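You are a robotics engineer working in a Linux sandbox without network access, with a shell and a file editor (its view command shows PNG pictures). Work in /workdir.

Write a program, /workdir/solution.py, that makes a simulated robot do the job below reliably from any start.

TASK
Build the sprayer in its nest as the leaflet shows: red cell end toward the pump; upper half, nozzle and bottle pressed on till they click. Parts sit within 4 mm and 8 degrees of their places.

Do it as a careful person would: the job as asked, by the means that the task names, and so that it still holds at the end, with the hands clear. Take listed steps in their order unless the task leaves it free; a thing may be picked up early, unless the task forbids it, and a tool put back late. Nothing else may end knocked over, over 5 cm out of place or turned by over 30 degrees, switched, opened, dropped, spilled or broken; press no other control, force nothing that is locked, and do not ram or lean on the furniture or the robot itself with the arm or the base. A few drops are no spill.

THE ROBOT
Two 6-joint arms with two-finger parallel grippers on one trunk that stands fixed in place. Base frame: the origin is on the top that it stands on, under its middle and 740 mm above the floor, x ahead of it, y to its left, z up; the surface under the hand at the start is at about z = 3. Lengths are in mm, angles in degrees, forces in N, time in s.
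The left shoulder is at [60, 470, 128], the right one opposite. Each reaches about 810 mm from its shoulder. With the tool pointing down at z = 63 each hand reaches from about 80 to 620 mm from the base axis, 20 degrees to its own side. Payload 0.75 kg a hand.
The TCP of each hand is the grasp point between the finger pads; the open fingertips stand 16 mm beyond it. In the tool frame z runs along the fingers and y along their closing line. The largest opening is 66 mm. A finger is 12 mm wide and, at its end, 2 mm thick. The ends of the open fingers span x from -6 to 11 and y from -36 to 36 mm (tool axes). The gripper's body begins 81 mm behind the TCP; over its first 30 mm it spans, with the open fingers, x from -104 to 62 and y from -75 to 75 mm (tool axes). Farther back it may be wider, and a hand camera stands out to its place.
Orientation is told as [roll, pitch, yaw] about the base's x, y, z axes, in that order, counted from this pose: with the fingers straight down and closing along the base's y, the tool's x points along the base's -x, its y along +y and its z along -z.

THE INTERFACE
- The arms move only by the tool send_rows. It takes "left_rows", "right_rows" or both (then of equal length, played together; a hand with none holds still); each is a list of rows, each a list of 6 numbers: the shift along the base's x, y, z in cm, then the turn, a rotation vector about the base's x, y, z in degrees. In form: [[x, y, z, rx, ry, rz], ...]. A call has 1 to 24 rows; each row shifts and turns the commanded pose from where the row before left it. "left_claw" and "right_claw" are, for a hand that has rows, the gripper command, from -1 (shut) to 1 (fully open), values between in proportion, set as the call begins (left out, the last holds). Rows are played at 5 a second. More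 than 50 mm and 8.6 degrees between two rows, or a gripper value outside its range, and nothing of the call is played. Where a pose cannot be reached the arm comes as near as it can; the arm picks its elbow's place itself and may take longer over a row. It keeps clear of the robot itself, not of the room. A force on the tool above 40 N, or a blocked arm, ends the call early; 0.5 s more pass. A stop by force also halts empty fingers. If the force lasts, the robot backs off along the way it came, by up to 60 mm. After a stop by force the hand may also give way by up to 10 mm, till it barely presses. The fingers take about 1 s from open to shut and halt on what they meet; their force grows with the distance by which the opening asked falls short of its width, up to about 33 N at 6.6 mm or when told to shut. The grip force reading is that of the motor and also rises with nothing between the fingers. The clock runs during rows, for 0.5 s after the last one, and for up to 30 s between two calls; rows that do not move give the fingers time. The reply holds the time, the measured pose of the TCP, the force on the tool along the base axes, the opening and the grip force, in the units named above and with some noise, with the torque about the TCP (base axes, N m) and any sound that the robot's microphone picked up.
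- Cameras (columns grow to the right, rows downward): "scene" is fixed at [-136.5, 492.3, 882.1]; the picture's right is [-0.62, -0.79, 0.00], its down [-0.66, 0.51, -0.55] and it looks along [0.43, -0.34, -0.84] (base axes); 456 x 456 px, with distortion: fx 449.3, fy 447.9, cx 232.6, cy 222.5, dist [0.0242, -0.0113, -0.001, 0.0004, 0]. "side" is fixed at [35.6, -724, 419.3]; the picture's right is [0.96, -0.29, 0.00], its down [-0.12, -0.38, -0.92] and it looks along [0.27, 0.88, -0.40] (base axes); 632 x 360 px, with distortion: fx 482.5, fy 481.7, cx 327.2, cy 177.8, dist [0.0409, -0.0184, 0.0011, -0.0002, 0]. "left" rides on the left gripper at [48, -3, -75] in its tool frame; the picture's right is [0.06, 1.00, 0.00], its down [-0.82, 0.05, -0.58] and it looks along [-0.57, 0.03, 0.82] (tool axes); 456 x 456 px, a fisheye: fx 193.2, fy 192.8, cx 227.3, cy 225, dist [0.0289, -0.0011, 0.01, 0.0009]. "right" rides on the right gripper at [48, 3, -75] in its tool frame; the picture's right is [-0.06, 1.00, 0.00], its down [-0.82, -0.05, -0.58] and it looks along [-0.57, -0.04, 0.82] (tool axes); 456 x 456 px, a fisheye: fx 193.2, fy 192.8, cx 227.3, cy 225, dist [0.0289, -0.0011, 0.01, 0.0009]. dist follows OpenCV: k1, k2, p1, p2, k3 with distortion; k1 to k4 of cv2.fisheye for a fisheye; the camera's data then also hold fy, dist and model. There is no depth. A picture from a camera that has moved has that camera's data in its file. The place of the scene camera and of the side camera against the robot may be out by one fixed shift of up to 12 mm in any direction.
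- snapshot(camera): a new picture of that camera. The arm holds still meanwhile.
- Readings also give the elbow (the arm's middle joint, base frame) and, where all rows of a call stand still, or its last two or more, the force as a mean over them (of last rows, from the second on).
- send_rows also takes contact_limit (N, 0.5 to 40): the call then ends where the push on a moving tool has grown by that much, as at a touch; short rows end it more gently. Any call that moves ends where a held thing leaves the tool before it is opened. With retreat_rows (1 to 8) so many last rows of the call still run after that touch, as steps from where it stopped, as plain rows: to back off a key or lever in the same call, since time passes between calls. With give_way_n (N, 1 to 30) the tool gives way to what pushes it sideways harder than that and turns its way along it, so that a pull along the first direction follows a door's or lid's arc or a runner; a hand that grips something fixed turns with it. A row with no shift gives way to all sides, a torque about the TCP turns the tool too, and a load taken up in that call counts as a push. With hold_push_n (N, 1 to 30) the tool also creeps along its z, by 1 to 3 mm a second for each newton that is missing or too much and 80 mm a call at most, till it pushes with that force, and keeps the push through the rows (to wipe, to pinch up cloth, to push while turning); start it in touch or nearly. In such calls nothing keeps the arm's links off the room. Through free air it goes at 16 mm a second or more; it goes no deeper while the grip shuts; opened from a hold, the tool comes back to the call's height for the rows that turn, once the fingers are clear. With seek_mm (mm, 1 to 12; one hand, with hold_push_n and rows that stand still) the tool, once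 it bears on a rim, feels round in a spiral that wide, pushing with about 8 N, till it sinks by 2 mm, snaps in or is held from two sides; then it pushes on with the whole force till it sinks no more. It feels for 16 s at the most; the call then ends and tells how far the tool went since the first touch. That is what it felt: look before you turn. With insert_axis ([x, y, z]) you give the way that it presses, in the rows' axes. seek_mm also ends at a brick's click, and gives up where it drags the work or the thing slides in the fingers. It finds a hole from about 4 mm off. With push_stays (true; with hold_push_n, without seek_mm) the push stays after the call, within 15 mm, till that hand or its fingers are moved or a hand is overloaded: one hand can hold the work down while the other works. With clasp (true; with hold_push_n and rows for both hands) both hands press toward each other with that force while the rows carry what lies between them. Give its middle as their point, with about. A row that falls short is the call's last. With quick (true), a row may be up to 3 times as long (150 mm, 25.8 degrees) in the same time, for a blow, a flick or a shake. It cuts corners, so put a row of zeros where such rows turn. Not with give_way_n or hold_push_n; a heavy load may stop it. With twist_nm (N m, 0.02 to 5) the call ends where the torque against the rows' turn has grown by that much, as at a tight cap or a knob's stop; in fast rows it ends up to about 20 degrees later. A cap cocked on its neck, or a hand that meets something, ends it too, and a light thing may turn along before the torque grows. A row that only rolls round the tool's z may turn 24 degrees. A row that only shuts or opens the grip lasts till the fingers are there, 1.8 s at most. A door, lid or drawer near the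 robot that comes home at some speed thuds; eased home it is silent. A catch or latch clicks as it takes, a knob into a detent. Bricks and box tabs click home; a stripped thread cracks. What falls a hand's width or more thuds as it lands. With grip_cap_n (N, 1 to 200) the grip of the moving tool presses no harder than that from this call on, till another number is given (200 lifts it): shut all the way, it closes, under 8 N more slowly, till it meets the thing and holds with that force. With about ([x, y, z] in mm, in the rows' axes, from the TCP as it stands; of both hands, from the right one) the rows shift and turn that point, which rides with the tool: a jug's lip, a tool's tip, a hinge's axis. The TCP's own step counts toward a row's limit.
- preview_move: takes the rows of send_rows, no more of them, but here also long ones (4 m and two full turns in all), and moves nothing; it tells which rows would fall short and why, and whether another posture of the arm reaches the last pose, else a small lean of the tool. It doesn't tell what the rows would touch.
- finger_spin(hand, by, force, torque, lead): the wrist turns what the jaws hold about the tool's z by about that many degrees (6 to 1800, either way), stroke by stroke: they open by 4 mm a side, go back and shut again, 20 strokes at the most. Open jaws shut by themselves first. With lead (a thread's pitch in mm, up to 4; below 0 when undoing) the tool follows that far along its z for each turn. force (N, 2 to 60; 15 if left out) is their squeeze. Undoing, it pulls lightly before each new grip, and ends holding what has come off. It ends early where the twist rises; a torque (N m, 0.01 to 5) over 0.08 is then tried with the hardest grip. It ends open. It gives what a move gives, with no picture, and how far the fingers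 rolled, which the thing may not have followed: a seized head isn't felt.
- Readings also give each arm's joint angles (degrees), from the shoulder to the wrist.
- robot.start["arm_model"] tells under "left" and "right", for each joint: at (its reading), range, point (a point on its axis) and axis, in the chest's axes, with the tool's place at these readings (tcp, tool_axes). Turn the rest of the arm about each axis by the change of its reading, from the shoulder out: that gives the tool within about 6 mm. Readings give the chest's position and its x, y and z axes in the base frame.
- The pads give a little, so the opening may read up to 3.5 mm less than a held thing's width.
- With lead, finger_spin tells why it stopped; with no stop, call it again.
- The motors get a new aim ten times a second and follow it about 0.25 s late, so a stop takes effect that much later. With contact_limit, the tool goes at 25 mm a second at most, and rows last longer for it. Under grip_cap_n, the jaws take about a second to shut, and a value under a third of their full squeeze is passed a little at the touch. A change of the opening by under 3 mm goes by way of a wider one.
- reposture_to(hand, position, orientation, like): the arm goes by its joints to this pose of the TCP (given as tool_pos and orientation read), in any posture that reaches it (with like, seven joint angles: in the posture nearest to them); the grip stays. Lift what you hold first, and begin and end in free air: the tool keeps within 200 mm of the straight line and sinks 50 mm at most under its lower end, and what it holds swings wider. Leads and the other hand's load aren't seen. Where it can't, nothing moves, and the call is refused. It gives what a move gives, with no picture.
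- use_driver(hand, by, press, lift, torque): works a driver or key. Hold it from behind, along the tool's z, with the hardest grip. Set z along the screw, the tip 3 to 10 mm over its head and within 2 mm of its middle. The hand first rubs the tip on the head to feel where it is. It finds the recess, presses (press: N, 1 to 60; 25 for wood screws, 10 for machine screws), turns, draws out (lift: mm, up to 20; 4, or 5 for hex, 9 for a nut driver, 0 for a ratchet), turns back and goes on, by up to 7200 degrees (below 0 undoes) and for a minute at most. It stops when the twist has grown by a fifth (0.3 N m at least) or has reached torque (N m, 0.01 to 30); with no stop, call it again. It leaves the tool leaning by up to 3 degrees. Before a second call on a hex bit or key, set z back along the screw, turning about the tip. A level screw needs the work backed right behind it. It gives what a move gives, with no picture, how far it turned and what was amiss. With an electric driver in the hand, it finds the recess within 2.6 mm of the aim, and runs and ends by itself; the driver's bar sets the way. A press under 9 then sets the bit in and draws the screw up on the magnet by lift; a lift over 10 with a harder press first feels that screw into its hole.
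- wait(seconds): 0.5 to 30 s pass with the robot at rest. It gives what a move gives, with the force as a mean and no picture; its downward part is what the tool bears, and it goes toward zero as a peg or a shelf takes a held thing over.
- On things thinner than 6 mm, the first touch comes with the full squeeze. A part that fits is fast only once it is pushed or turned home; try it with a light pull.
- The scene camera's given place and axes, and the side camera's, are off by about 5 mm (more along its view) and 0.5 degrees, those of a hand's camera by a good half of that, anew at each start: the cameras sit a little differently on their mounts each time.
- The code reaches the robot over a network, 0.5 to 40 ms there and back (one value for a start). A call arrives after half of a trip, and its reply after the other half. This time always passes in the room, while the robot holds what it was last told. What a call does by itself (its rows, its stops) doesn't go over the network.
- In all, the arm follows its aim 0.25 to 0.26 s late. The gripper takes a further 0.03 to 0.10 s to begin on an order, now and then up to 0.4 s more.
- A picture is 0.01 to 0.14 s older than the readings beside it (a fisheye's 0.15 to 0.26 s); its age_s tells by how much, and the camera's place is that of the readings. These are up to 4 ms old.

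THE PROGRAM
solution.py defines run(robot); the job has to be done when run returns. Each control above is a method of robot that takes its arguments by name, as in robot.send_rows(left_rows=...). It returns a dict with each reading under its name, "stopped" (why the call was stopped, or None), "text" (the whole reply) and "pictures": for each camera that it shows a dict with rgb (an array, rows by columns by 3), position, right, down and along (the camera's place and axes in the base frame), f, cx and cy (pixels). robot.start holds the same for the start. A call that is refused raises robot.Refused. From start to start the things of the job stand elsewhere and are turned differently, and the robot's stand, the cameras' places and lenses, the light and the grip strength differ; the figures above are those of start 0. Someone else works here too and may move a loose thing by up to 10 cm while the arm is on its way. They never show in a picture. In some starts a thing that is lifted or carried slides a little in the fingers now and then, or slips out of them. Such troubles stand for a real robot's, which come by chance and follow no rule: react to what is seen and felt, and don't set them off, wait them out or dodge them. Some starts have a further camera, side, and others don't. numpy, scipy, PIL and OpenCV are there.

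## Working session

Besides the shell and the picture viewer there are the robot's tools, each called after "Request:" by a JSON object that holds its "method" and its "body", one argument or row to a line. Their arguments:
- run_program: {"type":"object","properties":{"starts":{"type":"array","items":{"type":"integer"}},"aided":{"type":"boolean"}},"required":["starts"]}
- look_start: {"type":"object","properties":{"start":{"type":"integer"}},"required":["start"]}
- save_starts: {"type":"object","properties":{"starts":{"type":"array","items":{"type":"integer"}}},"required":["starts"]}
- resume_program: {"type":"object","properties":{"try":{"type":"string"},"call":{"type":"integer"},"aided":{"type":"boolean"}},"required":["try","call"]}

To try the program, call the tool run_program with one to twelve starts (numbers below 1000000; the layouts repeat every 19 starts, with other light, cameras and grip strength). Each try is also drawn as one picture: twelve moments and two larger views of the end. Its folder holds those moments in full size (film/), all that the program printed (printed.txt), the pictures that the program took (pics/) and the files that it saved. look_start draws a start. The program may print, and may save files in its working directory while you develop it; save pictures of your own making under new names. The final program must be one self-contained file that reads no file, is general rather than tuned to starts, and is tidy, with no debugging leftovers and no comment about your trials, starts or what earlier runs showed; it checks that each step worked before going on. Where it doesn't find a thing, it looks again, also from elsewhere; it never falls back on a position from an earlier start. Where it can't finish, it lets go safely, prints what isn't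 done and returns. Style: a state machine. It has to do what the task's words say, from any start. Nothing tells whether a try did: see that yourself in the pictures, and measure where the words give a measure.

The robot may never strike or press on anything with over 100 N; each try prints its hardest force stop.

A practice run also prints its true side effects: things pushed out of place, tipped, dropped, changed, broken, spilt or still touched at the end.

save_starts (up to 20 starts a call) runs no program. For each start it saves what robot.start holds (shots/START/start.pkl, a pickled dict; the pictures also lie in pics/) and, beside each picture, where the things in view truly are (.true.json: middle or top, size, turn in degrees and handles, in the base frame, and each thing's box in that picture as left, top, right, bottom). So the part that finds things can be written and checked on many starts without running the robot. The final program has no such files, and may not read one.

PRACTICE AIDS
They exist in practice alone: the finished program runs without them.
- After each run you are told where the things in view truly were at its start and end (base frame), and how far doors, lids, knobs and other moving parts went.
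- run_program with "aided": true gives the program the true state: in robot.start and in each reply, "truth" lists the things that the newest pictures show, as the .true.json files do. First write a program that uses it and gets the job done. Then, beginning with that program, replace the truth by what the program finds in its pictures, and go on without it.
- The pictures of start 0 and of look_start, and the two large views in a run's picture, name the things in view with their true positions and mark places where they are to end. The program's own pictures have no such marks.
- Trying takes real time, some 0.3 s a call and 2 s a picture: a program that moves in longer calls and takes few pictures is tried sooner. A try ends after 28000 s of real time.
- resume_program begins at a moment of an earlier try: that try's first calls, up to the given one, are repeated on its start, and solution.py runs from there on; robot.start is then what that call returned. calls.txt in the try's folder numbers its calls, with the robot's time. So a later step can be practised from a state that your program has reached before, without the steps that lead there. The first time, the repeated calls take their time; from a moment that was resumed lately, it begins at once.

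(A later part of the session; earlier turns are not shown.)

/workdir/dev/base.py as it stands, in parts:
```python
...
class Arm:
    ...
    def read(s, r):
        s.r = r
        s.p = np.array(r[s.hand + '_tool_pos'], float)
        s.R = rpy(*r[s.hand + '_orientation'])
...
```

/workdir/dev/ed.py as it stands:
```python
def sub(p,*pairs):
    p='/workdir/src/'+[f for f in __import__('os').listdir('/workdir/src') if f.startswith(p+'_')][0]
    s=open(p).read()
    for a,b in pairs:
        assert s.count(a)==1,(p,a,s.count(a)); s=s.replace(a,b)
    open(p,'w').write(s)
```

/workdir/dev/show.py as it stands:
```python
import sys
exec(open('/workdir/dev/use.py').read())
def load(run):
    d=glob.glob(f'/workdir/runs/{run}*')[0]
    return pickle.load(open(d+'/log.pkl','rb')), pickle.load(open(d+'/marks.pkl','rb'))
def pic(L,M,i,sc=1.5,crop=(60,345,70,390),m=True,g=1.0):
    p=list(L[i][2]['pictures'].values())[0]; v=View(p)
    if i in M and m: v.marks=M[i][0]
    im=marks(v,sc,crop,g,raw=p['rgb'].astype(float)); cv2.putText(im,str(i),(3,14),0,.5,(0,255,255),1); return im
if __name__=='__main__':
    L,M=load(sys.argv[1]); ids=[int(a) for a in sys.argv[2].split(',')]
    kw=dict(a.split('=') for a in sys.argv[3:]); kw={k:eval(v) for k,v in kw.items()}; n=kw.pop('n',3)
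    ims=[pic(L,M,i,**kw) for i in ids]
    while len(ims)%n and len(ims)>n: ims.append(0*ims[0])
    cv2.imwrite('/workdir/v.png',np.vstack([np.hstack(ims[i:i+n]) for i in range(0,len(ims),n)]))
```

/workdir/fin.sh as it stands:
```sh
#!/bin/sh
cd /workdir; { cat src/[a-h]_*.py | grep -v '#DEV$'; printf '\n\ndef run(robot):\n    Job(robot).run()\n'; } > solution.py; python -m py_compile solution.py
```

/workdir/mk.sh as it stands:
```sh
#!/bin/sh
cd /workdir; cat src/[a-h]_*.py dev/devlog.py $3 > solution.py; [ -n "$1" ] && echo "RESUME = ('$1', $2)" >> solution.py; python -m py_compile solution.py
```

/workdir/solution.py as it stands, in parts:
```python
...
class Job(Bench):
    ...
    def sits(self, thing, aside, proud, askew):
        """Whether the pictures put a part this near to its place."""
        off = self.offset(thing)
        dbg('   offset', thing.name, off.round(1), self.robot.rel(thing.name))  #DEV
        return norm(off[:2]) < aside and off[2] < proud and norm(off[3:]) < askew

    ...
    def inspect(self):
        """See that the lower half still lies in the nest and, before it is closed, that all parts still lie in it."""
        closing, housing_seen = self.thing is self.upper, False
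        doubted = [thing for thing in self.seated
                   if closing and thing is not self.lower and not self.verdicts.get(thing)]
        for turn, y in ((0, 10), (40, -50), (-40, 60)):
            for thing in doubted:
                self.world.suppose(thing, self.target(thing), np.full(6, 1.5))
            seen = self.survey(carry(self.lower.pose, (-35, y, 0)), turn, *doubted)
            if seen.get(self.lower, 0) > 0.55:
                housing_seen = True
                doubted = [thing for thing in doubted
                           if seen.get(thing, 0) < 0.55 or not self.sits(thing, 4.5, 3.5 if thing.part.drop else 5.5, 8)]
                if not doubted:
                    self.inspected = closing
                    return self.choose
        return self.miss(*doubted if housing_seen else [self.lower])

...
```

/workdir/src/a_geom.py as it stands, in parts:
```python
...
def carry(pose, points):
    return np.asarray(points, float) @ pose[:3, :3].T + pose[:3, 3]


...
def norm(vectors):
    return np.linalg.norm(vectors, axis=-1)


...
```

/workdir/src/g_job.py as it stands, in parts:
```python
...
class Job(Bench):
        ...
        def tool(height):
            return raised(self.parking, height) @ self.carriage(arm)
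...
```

```bash
cd /workdir; sed -n 66,100p src/d_arm.py; cat dev/girth.py | head -60; cat dev/plan_why.py; cat dev/plan_rand.py; cat dev/sum.sh
```

```text
        return None

    def posture(self, tool, margin=0.0):
        """Joint angles, well within reach and clear of the robot, that truly put the tool at this pose, or None."""
        tool = moved(tool, -self.error[6:])
        out, now = tool[:3, 3] - 200 * tool[:3, 2] - self.pivots[1], self.rest[:3, 3] - self.pivots[1]
        if out[0] < 10 and abs(out[1]) > 410 and out[1] * self.pivots[0, 1] < 0:
            return None
        if norm(carry(tool, self.GIRTH)[:, :2] - self.pivots[0, :2]).min() < 130 + margin / 3:
            return None
        q = self.zero.copy()
        q[0] += (math.atan2(out[1], out[0]) - math.atan2(now[1], now[0])) / RAD * self.axes[0, 2]
        now, slope = self.chain(q)
        q[5] += gap(tool, now)[3:] @ slope[3:, 5]
        q = self.solve(tool, q)
        if q is None:
            return None
        q = (q - self.error[:6] + 180) % 360 - 180
        low = np.maximum(self.range[:, 0] + 3, [-180, -180, 19, -100, 15, -180])
        low += margin * np.array([1, 1, 3.5, 1, 1, 1])
        high = np.minimum(self.range[:, 1] - 3, [180, 180, 158, 100, 180, 180]) - margin
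        return q if (q > low).all() and (q < high).all() else None

    def pose(self, q=None):
        """Where the tool truly is, now or at other readings."""
        return moved(self.chain((self.q if q is None else q) + self.error[:6])[0], self.error[6:])

    def error_map(self):
        return np.c_[self.chain(self.q + self.error[:6])[1], np.eye(6)]

    def state(self):
        return self.error

    def restore(self, state, change):
        self.error = state + change
exec(open('/workdir/dev/ev.py').read())
r=R0(); r.start=pickle.load(open('/workdir/shots/0/start.pkl','rb')); b=Job(r); arm=b.arms[1]
rows={}
for z,lean,yaw,rm in pickle.load(open('/tmp/girth.pkl','rb')):
    def at(r): return frame((*arm.pivots[0, :2], 0), (0, 0, 20)) @ frame((r, 0, z), (0, lean, 0)) @ spin(z=yaw) @ DOWN
    mine=next((r for r in range(90,260,2) if arm.posture(at(r)) is not None),999)
    rows.setdefault((z,lean),[]).append('%4d'%(mine-rm))
for k in rows: print('%10s'%str(k),*rows[k])
exec(open('/workdir/dev/ev.py').read())
TR=pickle.load(open('/workdir/dev/truth.pkl','rb'))
for s,name in eval(sys.argv[1]):
    r=R0(); r.start=pickle.load(open(f'/workdir/shots/{s}/start.pkl','rb')); b=Job(r); d=TR[s]
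    off=((np.array(d['sprayer bottle']['centre'][:2])-[239,-322])/50).round()*50
    b.world.suppose(b.nest,frame((285+off[0],-20+off[1],0)),np.ones(6))
    for n,t in b.things.items():
        b.world.suppose(t,b.nest.own@t.part.stock if t.part.stock is not None else true_pose(n,d[TRUE[n]]),np.ones(6)); b.bound_leaflet(t)
    t=b.things[name]; aside=t.part.drop and b.in_the_way(t)
    if not aside:
        for o in b.things.values():
            if o is t: break
            b.seated.append(o); o.own=b.target(o)
    c,w=b.plan(t,t.pose,b.target(t))
    if w is None or aside or c>11: c,w,p=b.relay(t)
    o=''
    if w:
        arm,g,h,ro=w; tool=t.pose@ro@h
        o='%s x%d room%d z%s y%s stub %.1f cramped %.1f q %s'%(arm.side,g.point[0],g.room,tool[:3,2].round(2),tool[:2,1].round(1),b.stubbed(t,t.pose@ro,g,h),b.cramped(tool),arm.posture(tool).round())
    print(s,name,t.pose[:3,3].round(),round(heading(t.pose)),'nest',carry(inv(b.nest.own),t.pose[:3,3])[:2].round(),'%.1f'%c,o)
exec(open('/workdir/dev/ev.py').read())
TR=pickle.load(open('/workdir/dev/truth.pkl','rb'))
rng=np.random.default_rng(1)
mode=sys.argv[1]
for s in range(19):
    r=R0(); r.start=pickle.load(open(f'/workdir/shots/{s}/start.pkl','rb')); b=Job(r); d=TR[s]
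    off=((np.array(d['sprayer bottle']['centre'][:2])-[239,-322])/50).round()*50
    b.world.suppose(b.nest,frame((285+off[0],-20+off[1],0)),np.ones(6))
    for n,t in b.things.items():
        b.world.suppose(t,b.nest.own@t.part.stock if t.part.stock is not None else true_pose(n,d[TRUE[n]]),np.ones(6)); b.bound_leaflet(t)
    o=[]
    for n,t in b.things.items():
        if mode!='all' and n.split()[0] not in mode: pass
        else:
            c,w=b.plan(t,t.pose,b.target(t)); txt=''
            if w: txt='%s%.1f/e%d/l%d'%(w[0].side[0].upper(),c,w[0].posture(b.target(t)@w[2])[2],round(math.acos(min(1,-(b.target(t)@w[2])[2,2]))/RAD))
            if c>(3 if t.part.ledge else 5) and t.part.entry is None:
                c2,w2,p=b.relay(t)
                if c2+2<min(c,11): txt='relay%.1f'%c2+'(%s)'%txt
            o.append(n[:3]+':'+(txt or 'NONE'))
        b.seated.append(t); t.own=b.target(t)
    print(s,round(b.leaflet_end),*o)
#!/bin/sh
# usage: sum.sh run [from-line] [count]
grep -v "guess\|STATE choose\|STATE release\|STATE recover\|  push" /workdir/runs/$1/dbg.txt | awk '/plan/{p=$0; next} {if(p){print p; p=""} print}' | cut -c1-150 | sed -n "${2:-1},$((${2:-1}+${3:-60}))p"
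```

```bash
cd /workdir; python dev/girth.py; echo; SRC=src_066 python dev/plan_why.py '[(3,"bottle"),(7,"bottle"),(13,"bottle"),(14,"cell")]'; echo; python dev/plan_why.py '[(3,"bottle"),(7,"bottle"),(13,"bottle"),(14,"cell")]'; cat dev/ev.py | head -40
```

```text
   (15, 0)   -1    0    4    3    8   11   12    7    4    2    0    1    4    1   10
  (15, 10)    2    5    6    5    9   15   14   11    5    6    1    3    5    7   14
  (15, 20)    3    5    5    7   12   15   17   14    8    5    4    6    4    8   16
  (15, 30)    2    3    0    7   10   15   13   10    2    3    1    3   -3    7   13
 (15, -10)   11    0   -6    9   17    8    1    1    2   13    9    0   -5    6   11
   (45, 0)    5    6    7   10   17   17   18   16   13   10    7    6    7    9   16
  (45, 20)    5    8    5   13   15   17   14    7    2    5    8    9    5   12   17
  (100, 0)   72   74   31   36   37   37   35   25   25   27   30   33   52   43   44
 (100, 20)   53   61   58   63   57   39   21   18   33   52   57   63   58   67   41

3 bottle [ 139. -323.   24.] 0 nest [ -46. -303.] 5.1 right x-5 room9 z[-0.34  0.   -0.94] y[0. 1.] stub 0.0 cramped 0.0 q [ 45. -11. 147.  16.  60.  35.]
7 bottle [ 139. -323.   24.] 0 nest [ -46. -303.] 5.1 right x-5 room9 z[-0.34  0.   -0.94] y[0. 1.] stub 0.0 cramped 0.0 q [ 45. -11. 147.  16.  60.  35.]
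13 bottle [ 139. -323.   24.] 0 nest [ -46. -303.] 5.1 right x-5 room9 z[-0.34  0.   -0.94] y[0. 1.] stub 0.0 cramped 0.0 q [ 45. -11. 147.  16.  60.  35.]
14 cell [ 181. -362.    7.] -22 nest [ -54. -392.] 6.0 right x0 room9 z[-0.46  0.19 -0.87] y[-0.4 -0.9] stub 0.0 cramped 0.0 q [  18.   -3.  145.   21.   63. -154.]

3 bottle [ 139. -323.   24.] 0 nest [ -46. -303.] 5.9 right x-5 room9 z[-0.62  0.   -0.79] y[-0. -1.] stub 0.0 cramped 0.0 q [  36.    1.  141.   23.   72. -157.]
7 bottle [ 139. -323.   24.] 0 nest [ -46. -303.] 5.9 right x-5 room9 z[-0.62  0.   -0.79] y[-0. -1.] stub 0.0 cramped 0.0 q [  36.    1.  141.   23.   72. -157.]
13 bottle [ 139. -323.   24.] 0 nest [ -46. -303.] 5.9 right x-5 room9 z[-0.62  0.   -0.79] y[-0. -1.] stub 0.0 cramped 0.0 q [  36.    1.  141.   23.   72. -157.]
14 cell [ 181. -362.    7.] -22 nest [ -54. -392.] 6.7 right x9 room9 z[-0.46  0.19 -0.87] y[-0.4 -0.9] stub 0.0 cramped 0.0 q [  16.   -2.  144.   20.   63. -155.]
exec(open('/workdir/dev/use.py').read()); exec(open('/workdir/dev/devlog.py').read())
DBG[0]=False
def study(): pass
class R0:
    log=[0]; Refused=KeyError
    def note(s,v): pass
def items(runs,sel=lambda d:True):
    for run in runs:
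        start,D=pickle.load(open(f'/workdir/dev/ds_{run}.pkl','rb')); r=R0(); r.start=start; b=Job(r)
        for d in D:
            d['held']=next((h[0] for _,h in d['cp']['arms'] if h),None)
            if not sel(d): continue
            restore(b,d["cp"]); b.__dict__.pop("study",None); arm=next(a for a in b.arms if a.side==d['side']); v=View(d['pic']); v.raw=d['pic']['rgb']; v.pose=arm.pose()@arm.mount
            yield b,arm,v,d
RUNS=[f'044_start{s}' for s in (30,31,33,34,35,36,37)]
```

```bash
cd /workdir; echo old; SRC=src_066 python dev/girth.py; cat > /tmp/e.py <<'E'
exec(open('dev/ed.py').read())
sub('d',("""        if norm(carry(tool, self.GIRTH)[:, :2] - self.pivots[0, :2]).min() < 130 + margin / 3:
            return None
""",""),
("""        high = np.minimum(self.range[:, 1] - 3, [180, 180, 158, 100, 180, 180]) - margin
""","""        clear = norm(carry(tool, self.GIRTH)[:, :2] - self.pivots[0, :2]).min() > 130 + margin / 3
        fold = 158 if clear else 109 + norm(tool[:2, 3] - self.pivots[0, :2]) / 4
        high = np.minimum(self.range[:, 1] - 3, [180, 180, fold, 100, 180, 180]) - margin
"""))
E
python /tmp/e.py; echo union; python dev/girth.py;  python dev/plan_why.py '[(3,"bottle"),(7,"bottle"),(13,"bottle"),(14,"cell")]'
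```

```text
old
   (15, 0)   13   -2    2   -1   10   23   36   33   28   14    2   -3    2   -1   24
  (15, 10)    8   -5   -2   -5    5   19   32   33   23   10   -3   -7   -3   -3   20
  (15, 20)    5   -9   -7   -9    2   15   29   30   20    5   -6  -10   -8   -4   20
  (15, 30)    0  -13  -14  -11   -2   11   21   22   10   -1  -11  -15  -17   -7   13
 (15, -10)   17   -6  -10    3   17   14    7    7    8   19    9   -6   -9    0   17
   (45, 0)   11   -4   -3   -2   11   21   34   38   29   14    1   -6   -3   -1   22
  (45, 20)    3  -10  -11   -7    1   13   22   19   10    1   -6  -11  -11   -6   15
  (100, 0)   60   46    3    6   13   23   33   29   23   13    6    3   24   15   32
 (100, 20)   37   29   28   29   29   21   15   16   27   34   29   29   28   35   25
union
   (15, 0)   -1   -2    2   -1    8   11   12    7    4    2    0   -3    2   -1   10
  (15, 10)    2   -5   -2   -5    5   15   14   11    5    6   -3   -7   -3   -3   14
  (15, 20)    3   -9   -7   -9    2   15   17   14    8    5   -6  -10   -8   -4   16
  (15, 30)    0  -13  -14  -11   -2   11   13   10    2   -1  -11  -15  -17   -7   13
 (15, -10)   11   -6  -10    3   17    8    1    1    2   13    9   -6   -9    0   11
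   (45, 0)    5   -4   -3   -2   11   17   18   18   13   10    1   -6   -3   -1   16
  (45, 20)    3  -10  -11   -7    1   13   14    7    2    1   -6  -11  -11   -6   15
  (100, 0)   60   46    3    6   13   23   33   27   23   13    6    3   24   15   32
 (100, 20)   37   29   28   29   29   21   15   16   27   34   29   29   28   35   25
3 bottle [ 139. -323.   24.] 0 nest [ -46. -303.] 5.1 right x-5 room9 z[-0.34  0.   -0.94] y[0. 1.] stub 0.0 cramped 0.0 q [ 45. -11. 147.  16.  60.  35.]
7 bottle [ 139. -323.   24.] 0 nest [ -46. -303.] 5.1 right x-5 room9 z[-0.34  0.   -0.94] y[0. 1.] stub 0.0 cramped 0.0 q [ 45. -11. 147.  16.  60.  35.]
13 bottle [ 139. -323.   24.] 0 nest [ -46. -303.] 5.1 right x-5 room9 z[-0.34  0.   -0.94] y[0. 1.] stub 0.0 cramped 0.0 q [ 45. -11. 147.  16.  60.  35.]
14 cell [ 181. -362.    7.] -22 nest [ -54. -392.] 6.0 right x0 room9 z[-0.46  0.19 -0.87] y[-0.4 -0.9] stub 0.0 cramped 0.0 q [  18.   -3.  145.   21.   63. -154.]
```

```bash
cd /workdir; grep -n "STATE\|SETBACK" runs/066_start212/dbg.txt | head -30; cat x1.py; ./fin.sh; python dev/lint.py; cat dev/devlog.py | head -80
```

```text
1:STATE take_bearings nest call 0
4:STATE choose nest call 4
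5:STATE find lower half call 4
27:STATE choose lower half call 6
28:STATE find cell call 6
116:STATE choose cell call 40
117:STATE fetch lower half call 40
125:STATE lay lower half call 52
141:STATE release lower half call 95
142:STATE check lower half call 99
145:STATE choose lower half call 102
146:STATE fetch cell call 102
149:SETBACK the cell is not where it was
150:STATE recover cell call 104
151:STATE inspect cell call 108
153:STATE choose cell call 110
154:STATE find cell call 110
167:STATE choose cell call 114
168:STATE fetch cell call 114
169:SETBACK the cell lies where no hand can take it
170:STATE recover cell call 114
171:STATE inspect cell call 116
173:STATE choose cell call 118
174:STATE find cell call 118
178:STATE choose cell call 120
179:STATE fetch cell call 120
180:SETBACK the cell lies where no hand can take it
181:STATE recover cell call 120
182:STATE inspect cell call 122
184:STATE choose cell call 124

def experiment(job):
    job.take_bearings = job.choose
    bed = job.bed
    def stop():
        bed(); job.check(); return None
    job.bed = stop
    job.run()
undefined set()
nodoc ['spin', 'inv', 'carry', 'raised', 'norm', 'unit', 'heading', 'box', 'end_plate', 'handle_grips', 'red_end', 'roughness', 'ribs', 'smooth_back', 'lying', 'rod_grips', 'run', 'pixels', 'pose', 'state', 'restore', 'enlist', 'add', 'loosen', 'memo', 'recall', 'error_map', 'state', 'restore', 'snap', 'go', 'look', 'others', 'home', 'send_home', 'mate', 'surroundings', 'run', 'target', 'in_the_way', 'pick_up', 'shown', 'blocked', 'worst', 'shifted', 'over', 'sight', 'tool', 'height', 'over']

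import pickle, os, time, glob, sys, traceback
np.set_printoptions(precision=2, suppress=True, linewidth=200)
DBG = [None]
def dbg(*a):
    if DBG[0] is None: print(*a)
    elif DBG[0]: print(*a, file=DBG[0]); DBG[0].flush()
class Log:
    def __init__(s, robot):
        s._r = robot; s.start = robot.start; s.Refused = robot.Refused; s.log = [('start', {}, s._strip(robot.start))]; s.marks = {}; s.cps = {}
    def _strip(s, r):
        r = dict(r); r['pictures'] = {c: dict(p) for c, p in r.get('pictures', {}).items()}; return r
    def __getattr__(s, name):
        def f(**kw):
            r = getattr(s._r, name)(**kw); s.log.append((name, kw, s._strip(r))); return r
        return f
    def note(s, view): s.marks[len(s.log) - 1] = (view.marks, view.pose.copy())
    def truth(s, name=None):
        T = {}
        for l in s.log:
            for t in (l[2] or {}).get('truth', []): T[t['name']] = t
        return T if name is None else T.get(TRUE[name])
    def rel(s, name):
        x = s.truth(name)
        return '' if not x else ('T %s %s %s %s' % (x['centre'], x['yaw'], x['tilt'], x['foot_top_z'])).replace('.0', '')
    def save(s):
        pickle.dump(s.log, open('log.pkl', 'wb')); pickle.dump(s.marks, open('marks.pkl', 'wb')); pickle.dump(s.cps, open('cps.pkl', 'wb'))
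TRUE = {'lower half': 'lower housing half', 'upper half': 'upper housing half', 'cell': 'purple battery cell', 'pump': 'sprayer pump', 'collar': 'flanged bottle collar', 'muzzle plate': 'muzzle plate', 'switch panel': 'black-keyed switch panel', 'nozzle': 'spray nozzle', 'bottle': 'sprayer bottle'}
ARMKEYS = ('q', 'aim', 'sag', 'error', 'mount', 'told_mount', 'opening', 'force', 'hold')
def _enc(b, v):
    if isinstance(v, Thing): return ('T', v.name)
    if isinstance(v, Arm): return ('A', v.side)
    if isinstance(v, list): return ('L', [_enc(b, x) for x in v])
    if isinstance(v, dict): return ('D', [(_enc(b, k), _enc(b, x)) for k, x in v.items()])
    return ('V', v.copy() if isinstance(v, np.ndarray) else v)
def _dec(b, e):
    k, v = e
    if k == 'T': return next(t for t in b.world.things if t.name == v)
    if k == 'A': return next(a for a in b.arms if a.side == v)
    if k == 'L': return [_dec(b, x) for x in v]
    if k == 'D': return {_dec(b, p): _dec(b, q) for p, q in v}
    return v
def checkpoint(b, tag):
    if not hasattr(b.robot, 'cps'): return
    b.robot.cps[len(b.robot.log) - 1] = dict(tag=tag, cov=b.world.cov.copy(), clicks=b.world.clicks,
        things=[_enc(b, {k: v for k, v in t.__dict__.items() if k not in ('shape', 'part', 'slot')}) for t in b.world.things], closed=b.lower.shape is CLOSED,
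        job=_enc(b, {k: v for k, v in b.__dict__.items() if k not in ('robot', 'world', 'arms', 'things', 'take_bearings', 'bed')}),
        arms=[({k: getattr(a, k) for k in ARMKEYS}, a.held and (a.held.name, dict(a.grip.__dict__))) for a in b.arms])
def restore(b, d):
    b.world.cov = d['cov'].copy(); b.world.clicks = d['clicks']; b.__dict__.update(_dec(b, d['job'])); b.rakes = getattr(b, 'rakes', 0)
    for t, e in zip(b.world.things, d['things']): t.__dict__.update(_dec(b, e))
    b.lower.shape = CLOSED if d['closed'] else LOWER
    for a, (v, held) in zip(b.arms, d['arms']):
        a.__dict__.update(v); a.fingers.shape = finger_shape(a.opening)
        if held: a.held = b.things[held[0]]; a.grip = Grip((0, 0, 0), 1); a.grip.__dict__.update(held[1]); a.grip.point = np.array(a.grip.point); a.hold = inv(a.held.own) if a.hold is None else a.hold
    return getattr(b, d['tag'].replace('tamp', 'nudge'))
def true_pose(name, x):
    c = np.array(x['centre'], float); yaw = x['yaw']
    if 'half' in name: return frame((c[0], c[1], 20.6 if 'lower' in name else 0), (0, 0, yaw + 90)) @ frame((58.5, 0, 0)) @ spin(y=-2.45 if 'lower' in name else 0)
    if name == 'cell': return frame(c, (0, 0, yaw + 90))
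    if name == 'pump': return frame(c, (0, 0, yaw)) @ frame((-17, 0, 0))
RESUME = None
def run(robot):
    robot = Log(robot); DBG[0] = open('dbg.txt', 'w'); t0 = time.time(); c0 = time.process_time()
    try:
        state = None
        if RESUME:
            d = glob.glob('/workdir/runs/' + RESUME[0])[0]; now = robot.start; old = pickle.load(open(d + '/log.pkl', 'rb')); robot.start = old[0][2]
            robot.log = old[:RESUME[1] + 1]; job = Job(robot); state = restore(job, pickle.load(open(d + '/cps.pkl', 'rb'))[RESUME[1]])
        else: job = Job(robot)
        if state: job.take_bearings = state
        (experiment(job) if 'experiment' in globals() else job.run())
    except Exception:
        dbg(traceback.format_exc()); print(traceback.format_exc()[-300:])
    finally:
        dbg('END calls', len(robot.log), 'real', round(time.time() - t0), 'cpu', round(time.process_time() - c0)); robot.save()
```

```bash
cd /workdir; cat dev/lint.py; awk 'length>120{print FILENAME": "FNR": "length}' solution.py; ./mk.sh 066_start212 114 x1.py; ls runs | tail -20
```

```text
import ast,sys,re,builtins
src=open('/workdir/solution.py').read(); tree=ast.parse(src)
# unused locals, unused defs / attrs
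for fn in ast.walk(tree):
    if isinstance(fn,ast.FunctionDef):
        st={n.id for n in ast.walk(fn) if isinstance(n,ast.Name) and isinstance(n.ctx,ast.Store)}|{a.arg for a in fn.args.args}
        ld={n.id for n in ast.walk(fn) if isinstance(n,ast.Name) and isinstance(n.ctx,ast.Load)}
        u=st-ld-{'_','self'}
        if u: print('unused local',fn.name,u)
names=[n.id for n in ast.walk(tree) if isinstance(n,ast.Name) and isinstance(n.ctx,ast.Load)]
attrs=[n.attr for n in ast.walk(tree) if isinstance(n,ast.Attribute) and isinstance(n.ctx,ast.Load)]
for n in ast.walk(tree):
    if isinstance(n,(ast.FunctionDef,ast.ClassDef)) and n.name not in names+attrs and not n.name.startswith('__'): print('unused def',n.name)
    if isinstance(n,ast.Attribute) and isinstance(n.ctx,ast.Store) and n.attr not in attrs: print('unused attr',n.attr)
for n in tree.body+[x for c in tree.body if isinstance(c,ast.ClassDef) for x in c.body]:
    if isinstance(n,ast.Assign):
        for t in ast.walk(n):
            if isinstance(t,ast.Name) and isinstance(t.ctx,ast.Store) and t.id not in names+attrs: print('unused global',t.id)
defined=set(dir(builtins))|{n.id for n in ast.walk(tree) if isinstance(n,ast.Name) and isinstance(n.ctx,ast.Store)}|{n.name for n in ast.walk(tree) if isinstance(n,(ast.FunctionDef,ast.ClassDef))}|{n.arg for n in ast.walk(tree) if isinstance(n,ast.arg)}|{(a.asname or a.name) for n in ast.walk(tree) if isinstance(n,(ast.Import,ast.ImportFrom)) for a in n.names}|{n.name for n in ast.walk(tree) if isinstance(n,ast.ExceptHandler)}
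print('undefined',set(names)-defined)
print('nodoc',[n.name for n in ast.walk(tree) if isinstance(n,(ast.FunctionDef,ast.ClassDef)) and not ast.get_docstring(n) and n.name!='__init__'])
solution.py: 1883: 121
064_start207
064_start209
064_start210
064_start211
065_start210
066_start1
066_start201
066_start212
066_start213
066_start214
066_start215
066_start216
066_start217
066_start219
066_start229
066_start230
066_start5
067_start212
068_start212
069_start214
```

Request:
{"method": "resume_program", "body": {
  "try": "066_start212",
  "call": 114,
  "aided": true
}}

```text
start 212: the program ran to its end; ended at 286 s after 67 calls; force stops 0; side effects: none; picture: runs/070_start212/film.png
truly, at the start (base frame, mm): lower housing half middle [207.0, 248.0, 8.0], turned -96.0 degrees; sprayer pump middle [154.0, -172.0, 18.0], turned 110.0 degrees; purple battery cell middle [276.0, -406.0, 7.0], turned -86.0 degrees; flanged bottle collar middle [130.0, -261.0, 20.0], turned -90.0 degrees; black-keyed switch panel middle [295.0, -225.0, 23.0], turned 0.0 degrees; muzzle plate middle [295.0, -301.0, 23.0], turned 0.0 degrees; upper housing half middle [448.0, 301.0, 10.0], turned 175.0 degrees; spray nozzle middle [234.0, -327.0, 15.0], turned 0.0 degrees; sprayer bottle middle [139.0, -322.0, 24.0], turned -90.0 degrees; sprayer leaflet middle [468.0, -129.0, 133.0], turned -93.0 degrees
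truly, at the end (base frame, mm): lower housing half middle [185.0, -19.0, 18.0], turned -90.0 degrees; sprayer pump middle [154.0, -172.0, 18.0], turned 110.0 degrees; purple battery cell middle [145.0, 61.0, 23.0], turned -89.0 degrees; flanged bottle collar middle [130.0, -261.0, 20.0], turned -90.0 degrees; black-keyed switch panel middle [295.0, -225.0, 23.0], turned 0.0 degrees; muzzle plate middle [295.0, -301.0, 23.0], turned 0.0 degrees; upper housing half middle [448.0, 301.0, 10.0], turned 175.0 degrees; spray nozzle middle [234.0, -327.0, 15.0], turned 0.0 degrees; sprayer bottle middle [139.0, -322.0, 24.0], turned -90.0 degrees; sprayer leaflet middle [468.0, -129.0, 133.0], turned -93.0 degrees
Setback: the cell does not lie in the fingers as it should
```

```bash
cd /workdir; sh dev/sum.sh 070_start212 1 60; sed -n 1883p solution.py | head -2
```

```text
STATE find cell call 114
   look 116 r nest 0.86/0.25
   offset cell [  31.3 -486.8  -13.2   -0.     0.1    3.7] T [180, -428, 7] -86 0 [0, 14]
   plan cell 8.5 right [0 0 0] 9 lean 20 roll 0.0
STATE fetch cell call 116
   plan cell 8.9 right [9 0 0] 9 lean 20 roll 0.0
   look 118 r cell 0.98/1.00
   look 120 r cell 0.99/1.00
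   settle 1 [ 0.5 -0.2 -0.   0.3 -1.2 -0. ]
   settle 1 [-0.1  0.1 -0.1 -0.1  0.1 -0.2]
   gripped cell 13.2 [-0.1 -0.  -0.4  0.  -0.1  0. ]
   look 128 r nest 1.00/0.05 cell 0.02/0.62
SETBACK the cell does not lie in the fingers as it should
STATE park cell call 130
   look 132 r nest 0.93/0.28 lower half 0.77/0.30 cell 0.02/0.62
   settle 0 [ 1.5 -6.7 -8.7 -1.6  0.2 -0. ]
   touch 16.1 F 16.4 18.73 lag 1.3
STATE inspect cell call 145
   look 147 r nest 0.99/0.37 lower half 0.85/0.88
   plan cell 0.0 left [0 0 0] 9 lean 0 roll 0.0
STATE fetch cell call 147
   plan cell 0.1 right [0 0 0] 9 lean 0 roll 0.0
   look 149 r nest 0.91/0.33 lower half 0.83/0.50 cell 0.87/0.97
   look 151 r nest 0.94/0.24 lower half 0.74/0.47 cell 0.79/0.95
   settle 0 [ 0.3 -0.4 -1.5 -0.   0.2 -0.2]
   settle 0 [-0.5  0.3 -0.7 -0.1 -0.   0.3]
   gripped cell 13.2 [-1.3  0.1 -0.6  0.1 -0.  -0.2]
   look 157 r nest 0.89/0.32 lower half 0.87/0.38 cell 0.85/0.64
STATE stop cell call 157
   look 159 r nest 0.92/0.26 lower half 0.80/0.42 cell 0.96/0.64
   look 162 r nest 0.89/0.23 lower half 0.80/0.41 cell 0.87/0.64
   look 164 r nest 0.89/0.22 lower half 0.80/0.39 cell 0.81/0.64
   settle 9 [ 0.9 -0.5  0.2  0.6  0.1 -0.1]
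   look 178 r nest 0.94/0.37 lower half 0.81/0.65 cell 0.97/1.00
   widened cell 0 [0.71 1.  ] [1. 1.]
   look 181 l nest 0.68/0.55 lower half 0.81/0.86 cell 1.00/1.00
   offset cell [-0.  -0.   0.7  0.  -0.8  1.3] T [145, 61, 23] -89 0 [16, 30]
END calls 182 real 88 cpu 30
                self.book(thing)
```

```bash
cd /workdir; python dev/multi.py "070_start212:120,128,132" sc=1.3 n=3 "crop=(20,345,50,410)"; cat dev/multi.py | head -30
```

```text
import sys
__name__='x'; exec(open('/workdir/dev/show.py').read())
kw=dict(a.split('=') for a in sys.argv[2:]); kw={k:eval(v) for k,v in kw.items()}; n=kw.pop('n',3); ims=[]
for spec in sys.argv[1].split(';'):
    run,ids=spec.split(':'); L,M=load(run)
    ims+=[pic(L,M,int(i),**kw) for i in ids.split(',')]
while len(ims)%n and len(ims)>n: ims.append(0*ims[0])
cv2.imwrite('/workdir/v.png',np.vstack([np.hstack(ims[i:i+n]) for i in range(0,len(ims),n)]))
```

View /workdir/v.png

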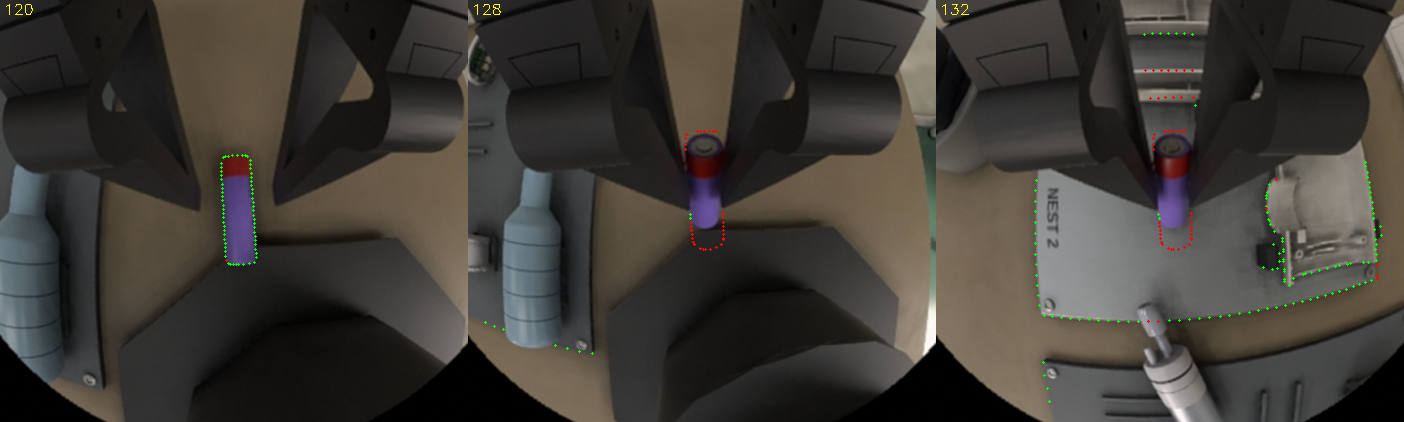

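```bash
cd /workdir; cat > /tmp/e.py <<'E'
exec(open('dev/ed.py').read())
sub('g',("""                doubted = [thing for thing in doubted
                           if seen.get(thing, 0) < 0.55 or not self.sits(thing, 4.5, 3.5 if thing.part.drop else 5.5, 8)]
""","""                doubted = [thing for thing in doubted if seen.get(thing, 0) < 0.55
                           or not self.sits(thing, 4.5, 3.5 if thing.part.drop else 5.5, 8)]
"""))
E
python /tmp/e.py; ./fin.sh; awk 'length>120{print FILENAME": "FNR": "length}' solution.py; python dev/plan_rand.py all > /tmp/new.txt; SRC=src_066 python dev/plan_rand.py all > /tmp/old.txt; diff /tmp/old.txt /tmp/new.txt; rm -rf src_071; cp -r src src_071; ./mk.sh
```

```text
1c1
< 0 180 low:L3.5/e85/l0 cel:L1.1/e103/l0 pum:R3.0/e52/l10 col:R0.1/e70/l0 muz:R0.3/e77/l0 swi:relay0.4() upp:L0.1/e97/l0 noz:R1.9/e97/l17 bot:R0.7/e79/l0
---
> 0 180 low:L3.5/e85/l0 cel:L1.1/e103/l0 pum:R3.2/e58/l10 col:R0.1/e70/l0 muz:R0.3/e77/l0 swi:relay0.4() upp:L0.1/e97/l0 noz:R1.9/e97/l17 bot:R0.7/e79/l0
3c3
< 2 180 low:L3.2/e69/l0 cel:L0.2/e91/l0 pum:R0.2/e58/l0 col:R0.4/e84/l0 muz:R0.3/e90/l0 swi:relay0.7(R4.7/e53/l45) upp:L0.2/e84/l0 noz:R2.0/e106/l17 bot:R2.0/e88/l10
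---
> 2 180 low:L3.2/e69/l0 cel:L0.2/e92/l0 pum:R0.2/e58/l0 col:R0.4/e84/l0 muz:R0.3/e90/l0 swi:relay0.7(R4.7/e53/l45) upp:L0.2/e84/l0 noz:R2.0/e106/l17 bot:R2.0/e88/l10
5c5
< 4 180 low:L2.7/e76/l0 cel:R0.1/e57/l0 pum:R0.1/e68/l0 col:R1.2/e82/l10 muz:R0.3/e98/l0 swi:relay1.1(R3.3/e52/l30) upp:L0.2/e91/l0 noz:R3.9/e114/l17 bot:R3.4/e98/l0
---
> 4 180 low:L2.7/e76/l0 cel:R2.1/e56/l0 pum:R8.1/e68/l0 col:R1.2/e82/l10 muz:R0.3/e98/l0 swi:relay1.1(R3.3/e52/l30) upp:L0.2/e91/l0 noz:R3.9/e114/l17 bot:R3.4/e98/l0
8,9c8,9
< 7 180 low:L3.2/e80/l0 cel:L0.1/e100/l0 pum:L2.3/e70/l0 col:R1.9/e88/l10 muz:R0.3/e104/l0 swi:R2.2/e53/l20 upp:L0.1/e95/l0 noz:R5.6/e121/l17 bot:R5.1/e97/l20
< 8 180 low:L2.6/e73/l20 cel:L0.1/e91/l0 pum:R0.1/e58/l0 col:R0.4/e84/l0 muz:R0.3/e90/l0 swi:relay0.7(R4.7/e53/l45) upp:L0.2/e85/l0 noz:R2.0/e106/l17 bot:R2.0/e88/l10
---
> 7 180 low:L3.2/e80/l0 cel:L1.1/e100/l0 pum:L3.3/e70/l0 col:R1.9/e88/l10 muz:R0.3/e104/l0 swi:R2.2/e53/l20 upp:L0.1/e95/l0 noz:R5.6/e121/l17 bot:R5.1/e97/l20
> 8 180 low:L2.6/e73/l20 cel:L8.1/e91/l0 pum:R0.1/e58/l0 col:R0.4/e84/l0 muz:R0.3/e90/l0 swi:relay0.7(R4.7/e53/l45) upp:L0.2/e85/l0 noz:R2.0/e106/l17 bot:R2.0/e88/l10
12c12
< 11 114 low:L2.0/e79/l10 cel:L0.1/e103/l0 pum:R1.2/e52/l10 col:R0.1/e70/l0 muz:R0.3/e77/l0 swi:relay0.4() upp:L0.7/e84/l0 noz:R1.9/e97/l17 bot:R0.7/e79/l0
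---
> 11 114 low:L2.0/e79/l10 cel:L0.3/e104/l0 pum:R1.2/e52/l10 col:R0.1/e70/l0 muz:R0.3/e77/l0 swi:relay0.4() upp:L0.7/e84/l0 noz:R1.9/e97/l17 bot:R0.7/e79/l0
14,16c14,16
< 13 180 low:L0.7/e81/l0 cel:L3.1/e100/l0 pum:L0.0/e70/l0 col:R1.9/e88/l10 muz:R0.3/e104/l0 swi:R2.2/e53/l20 upp:L0.1/e96/l0 noz:R5.7/e121/l17 bot:R5.1/e97/l20
< 14 180 low:L3.8/e94/l20 cel:relay6.0() pum:R0.2/e47/l0 col:R0.0/e78/l0 muz:R0.3/e86/l0 swi:relay0.4() upp:L0.2/e103/l0 noz:R3.1/e105/l17 bot:R1.9/e85/l0
< 15 173 low:L3.5/e91/l0 cel:relay1.7(R11.9/e36/l20) pum:R0.2/e50/l0 col:R0.0/e78/l0 muz:R0.3/e86/l0 swi:relay0.4() upp:L0.2/e103/l0 noz:R3.1/e105/l17 bot:R1.9/e85/l0
---
> 13 180 low:L0.7/e81/l0 cel:L8.2/e100/l0 pum:L0.0/e70/l0 col:R1.9/e88/l10 muz:R0.3/e104/l0 swi:R2.2/e53/l20 upp:L0.1/e96/l0 noz:R5.7/e121/l17 bot:R5.1/e97/l20
> 14 180 low:L3.8/e94/l20 cel:relay6.0() pum:R1.0/e53/l0 col:R0.0/e78/l0 muz:R0.3/e86/l0 swi:relay0.4() upp:L0.2/e103/l0 noz:R3.1/e105/l17 bot:R1.9/e85/l0
> 15 173 low:L3.5/e91/l0 cel:relay1.7() pum:R0.2/e50/l0 col:R0.0/e78/l0 muz:R0.3/e86/l0 swi:relay0.4() upp:L0.2/e103/l0 noz:R3.1/e105/l17 bot:R1.9/e85/l0
```

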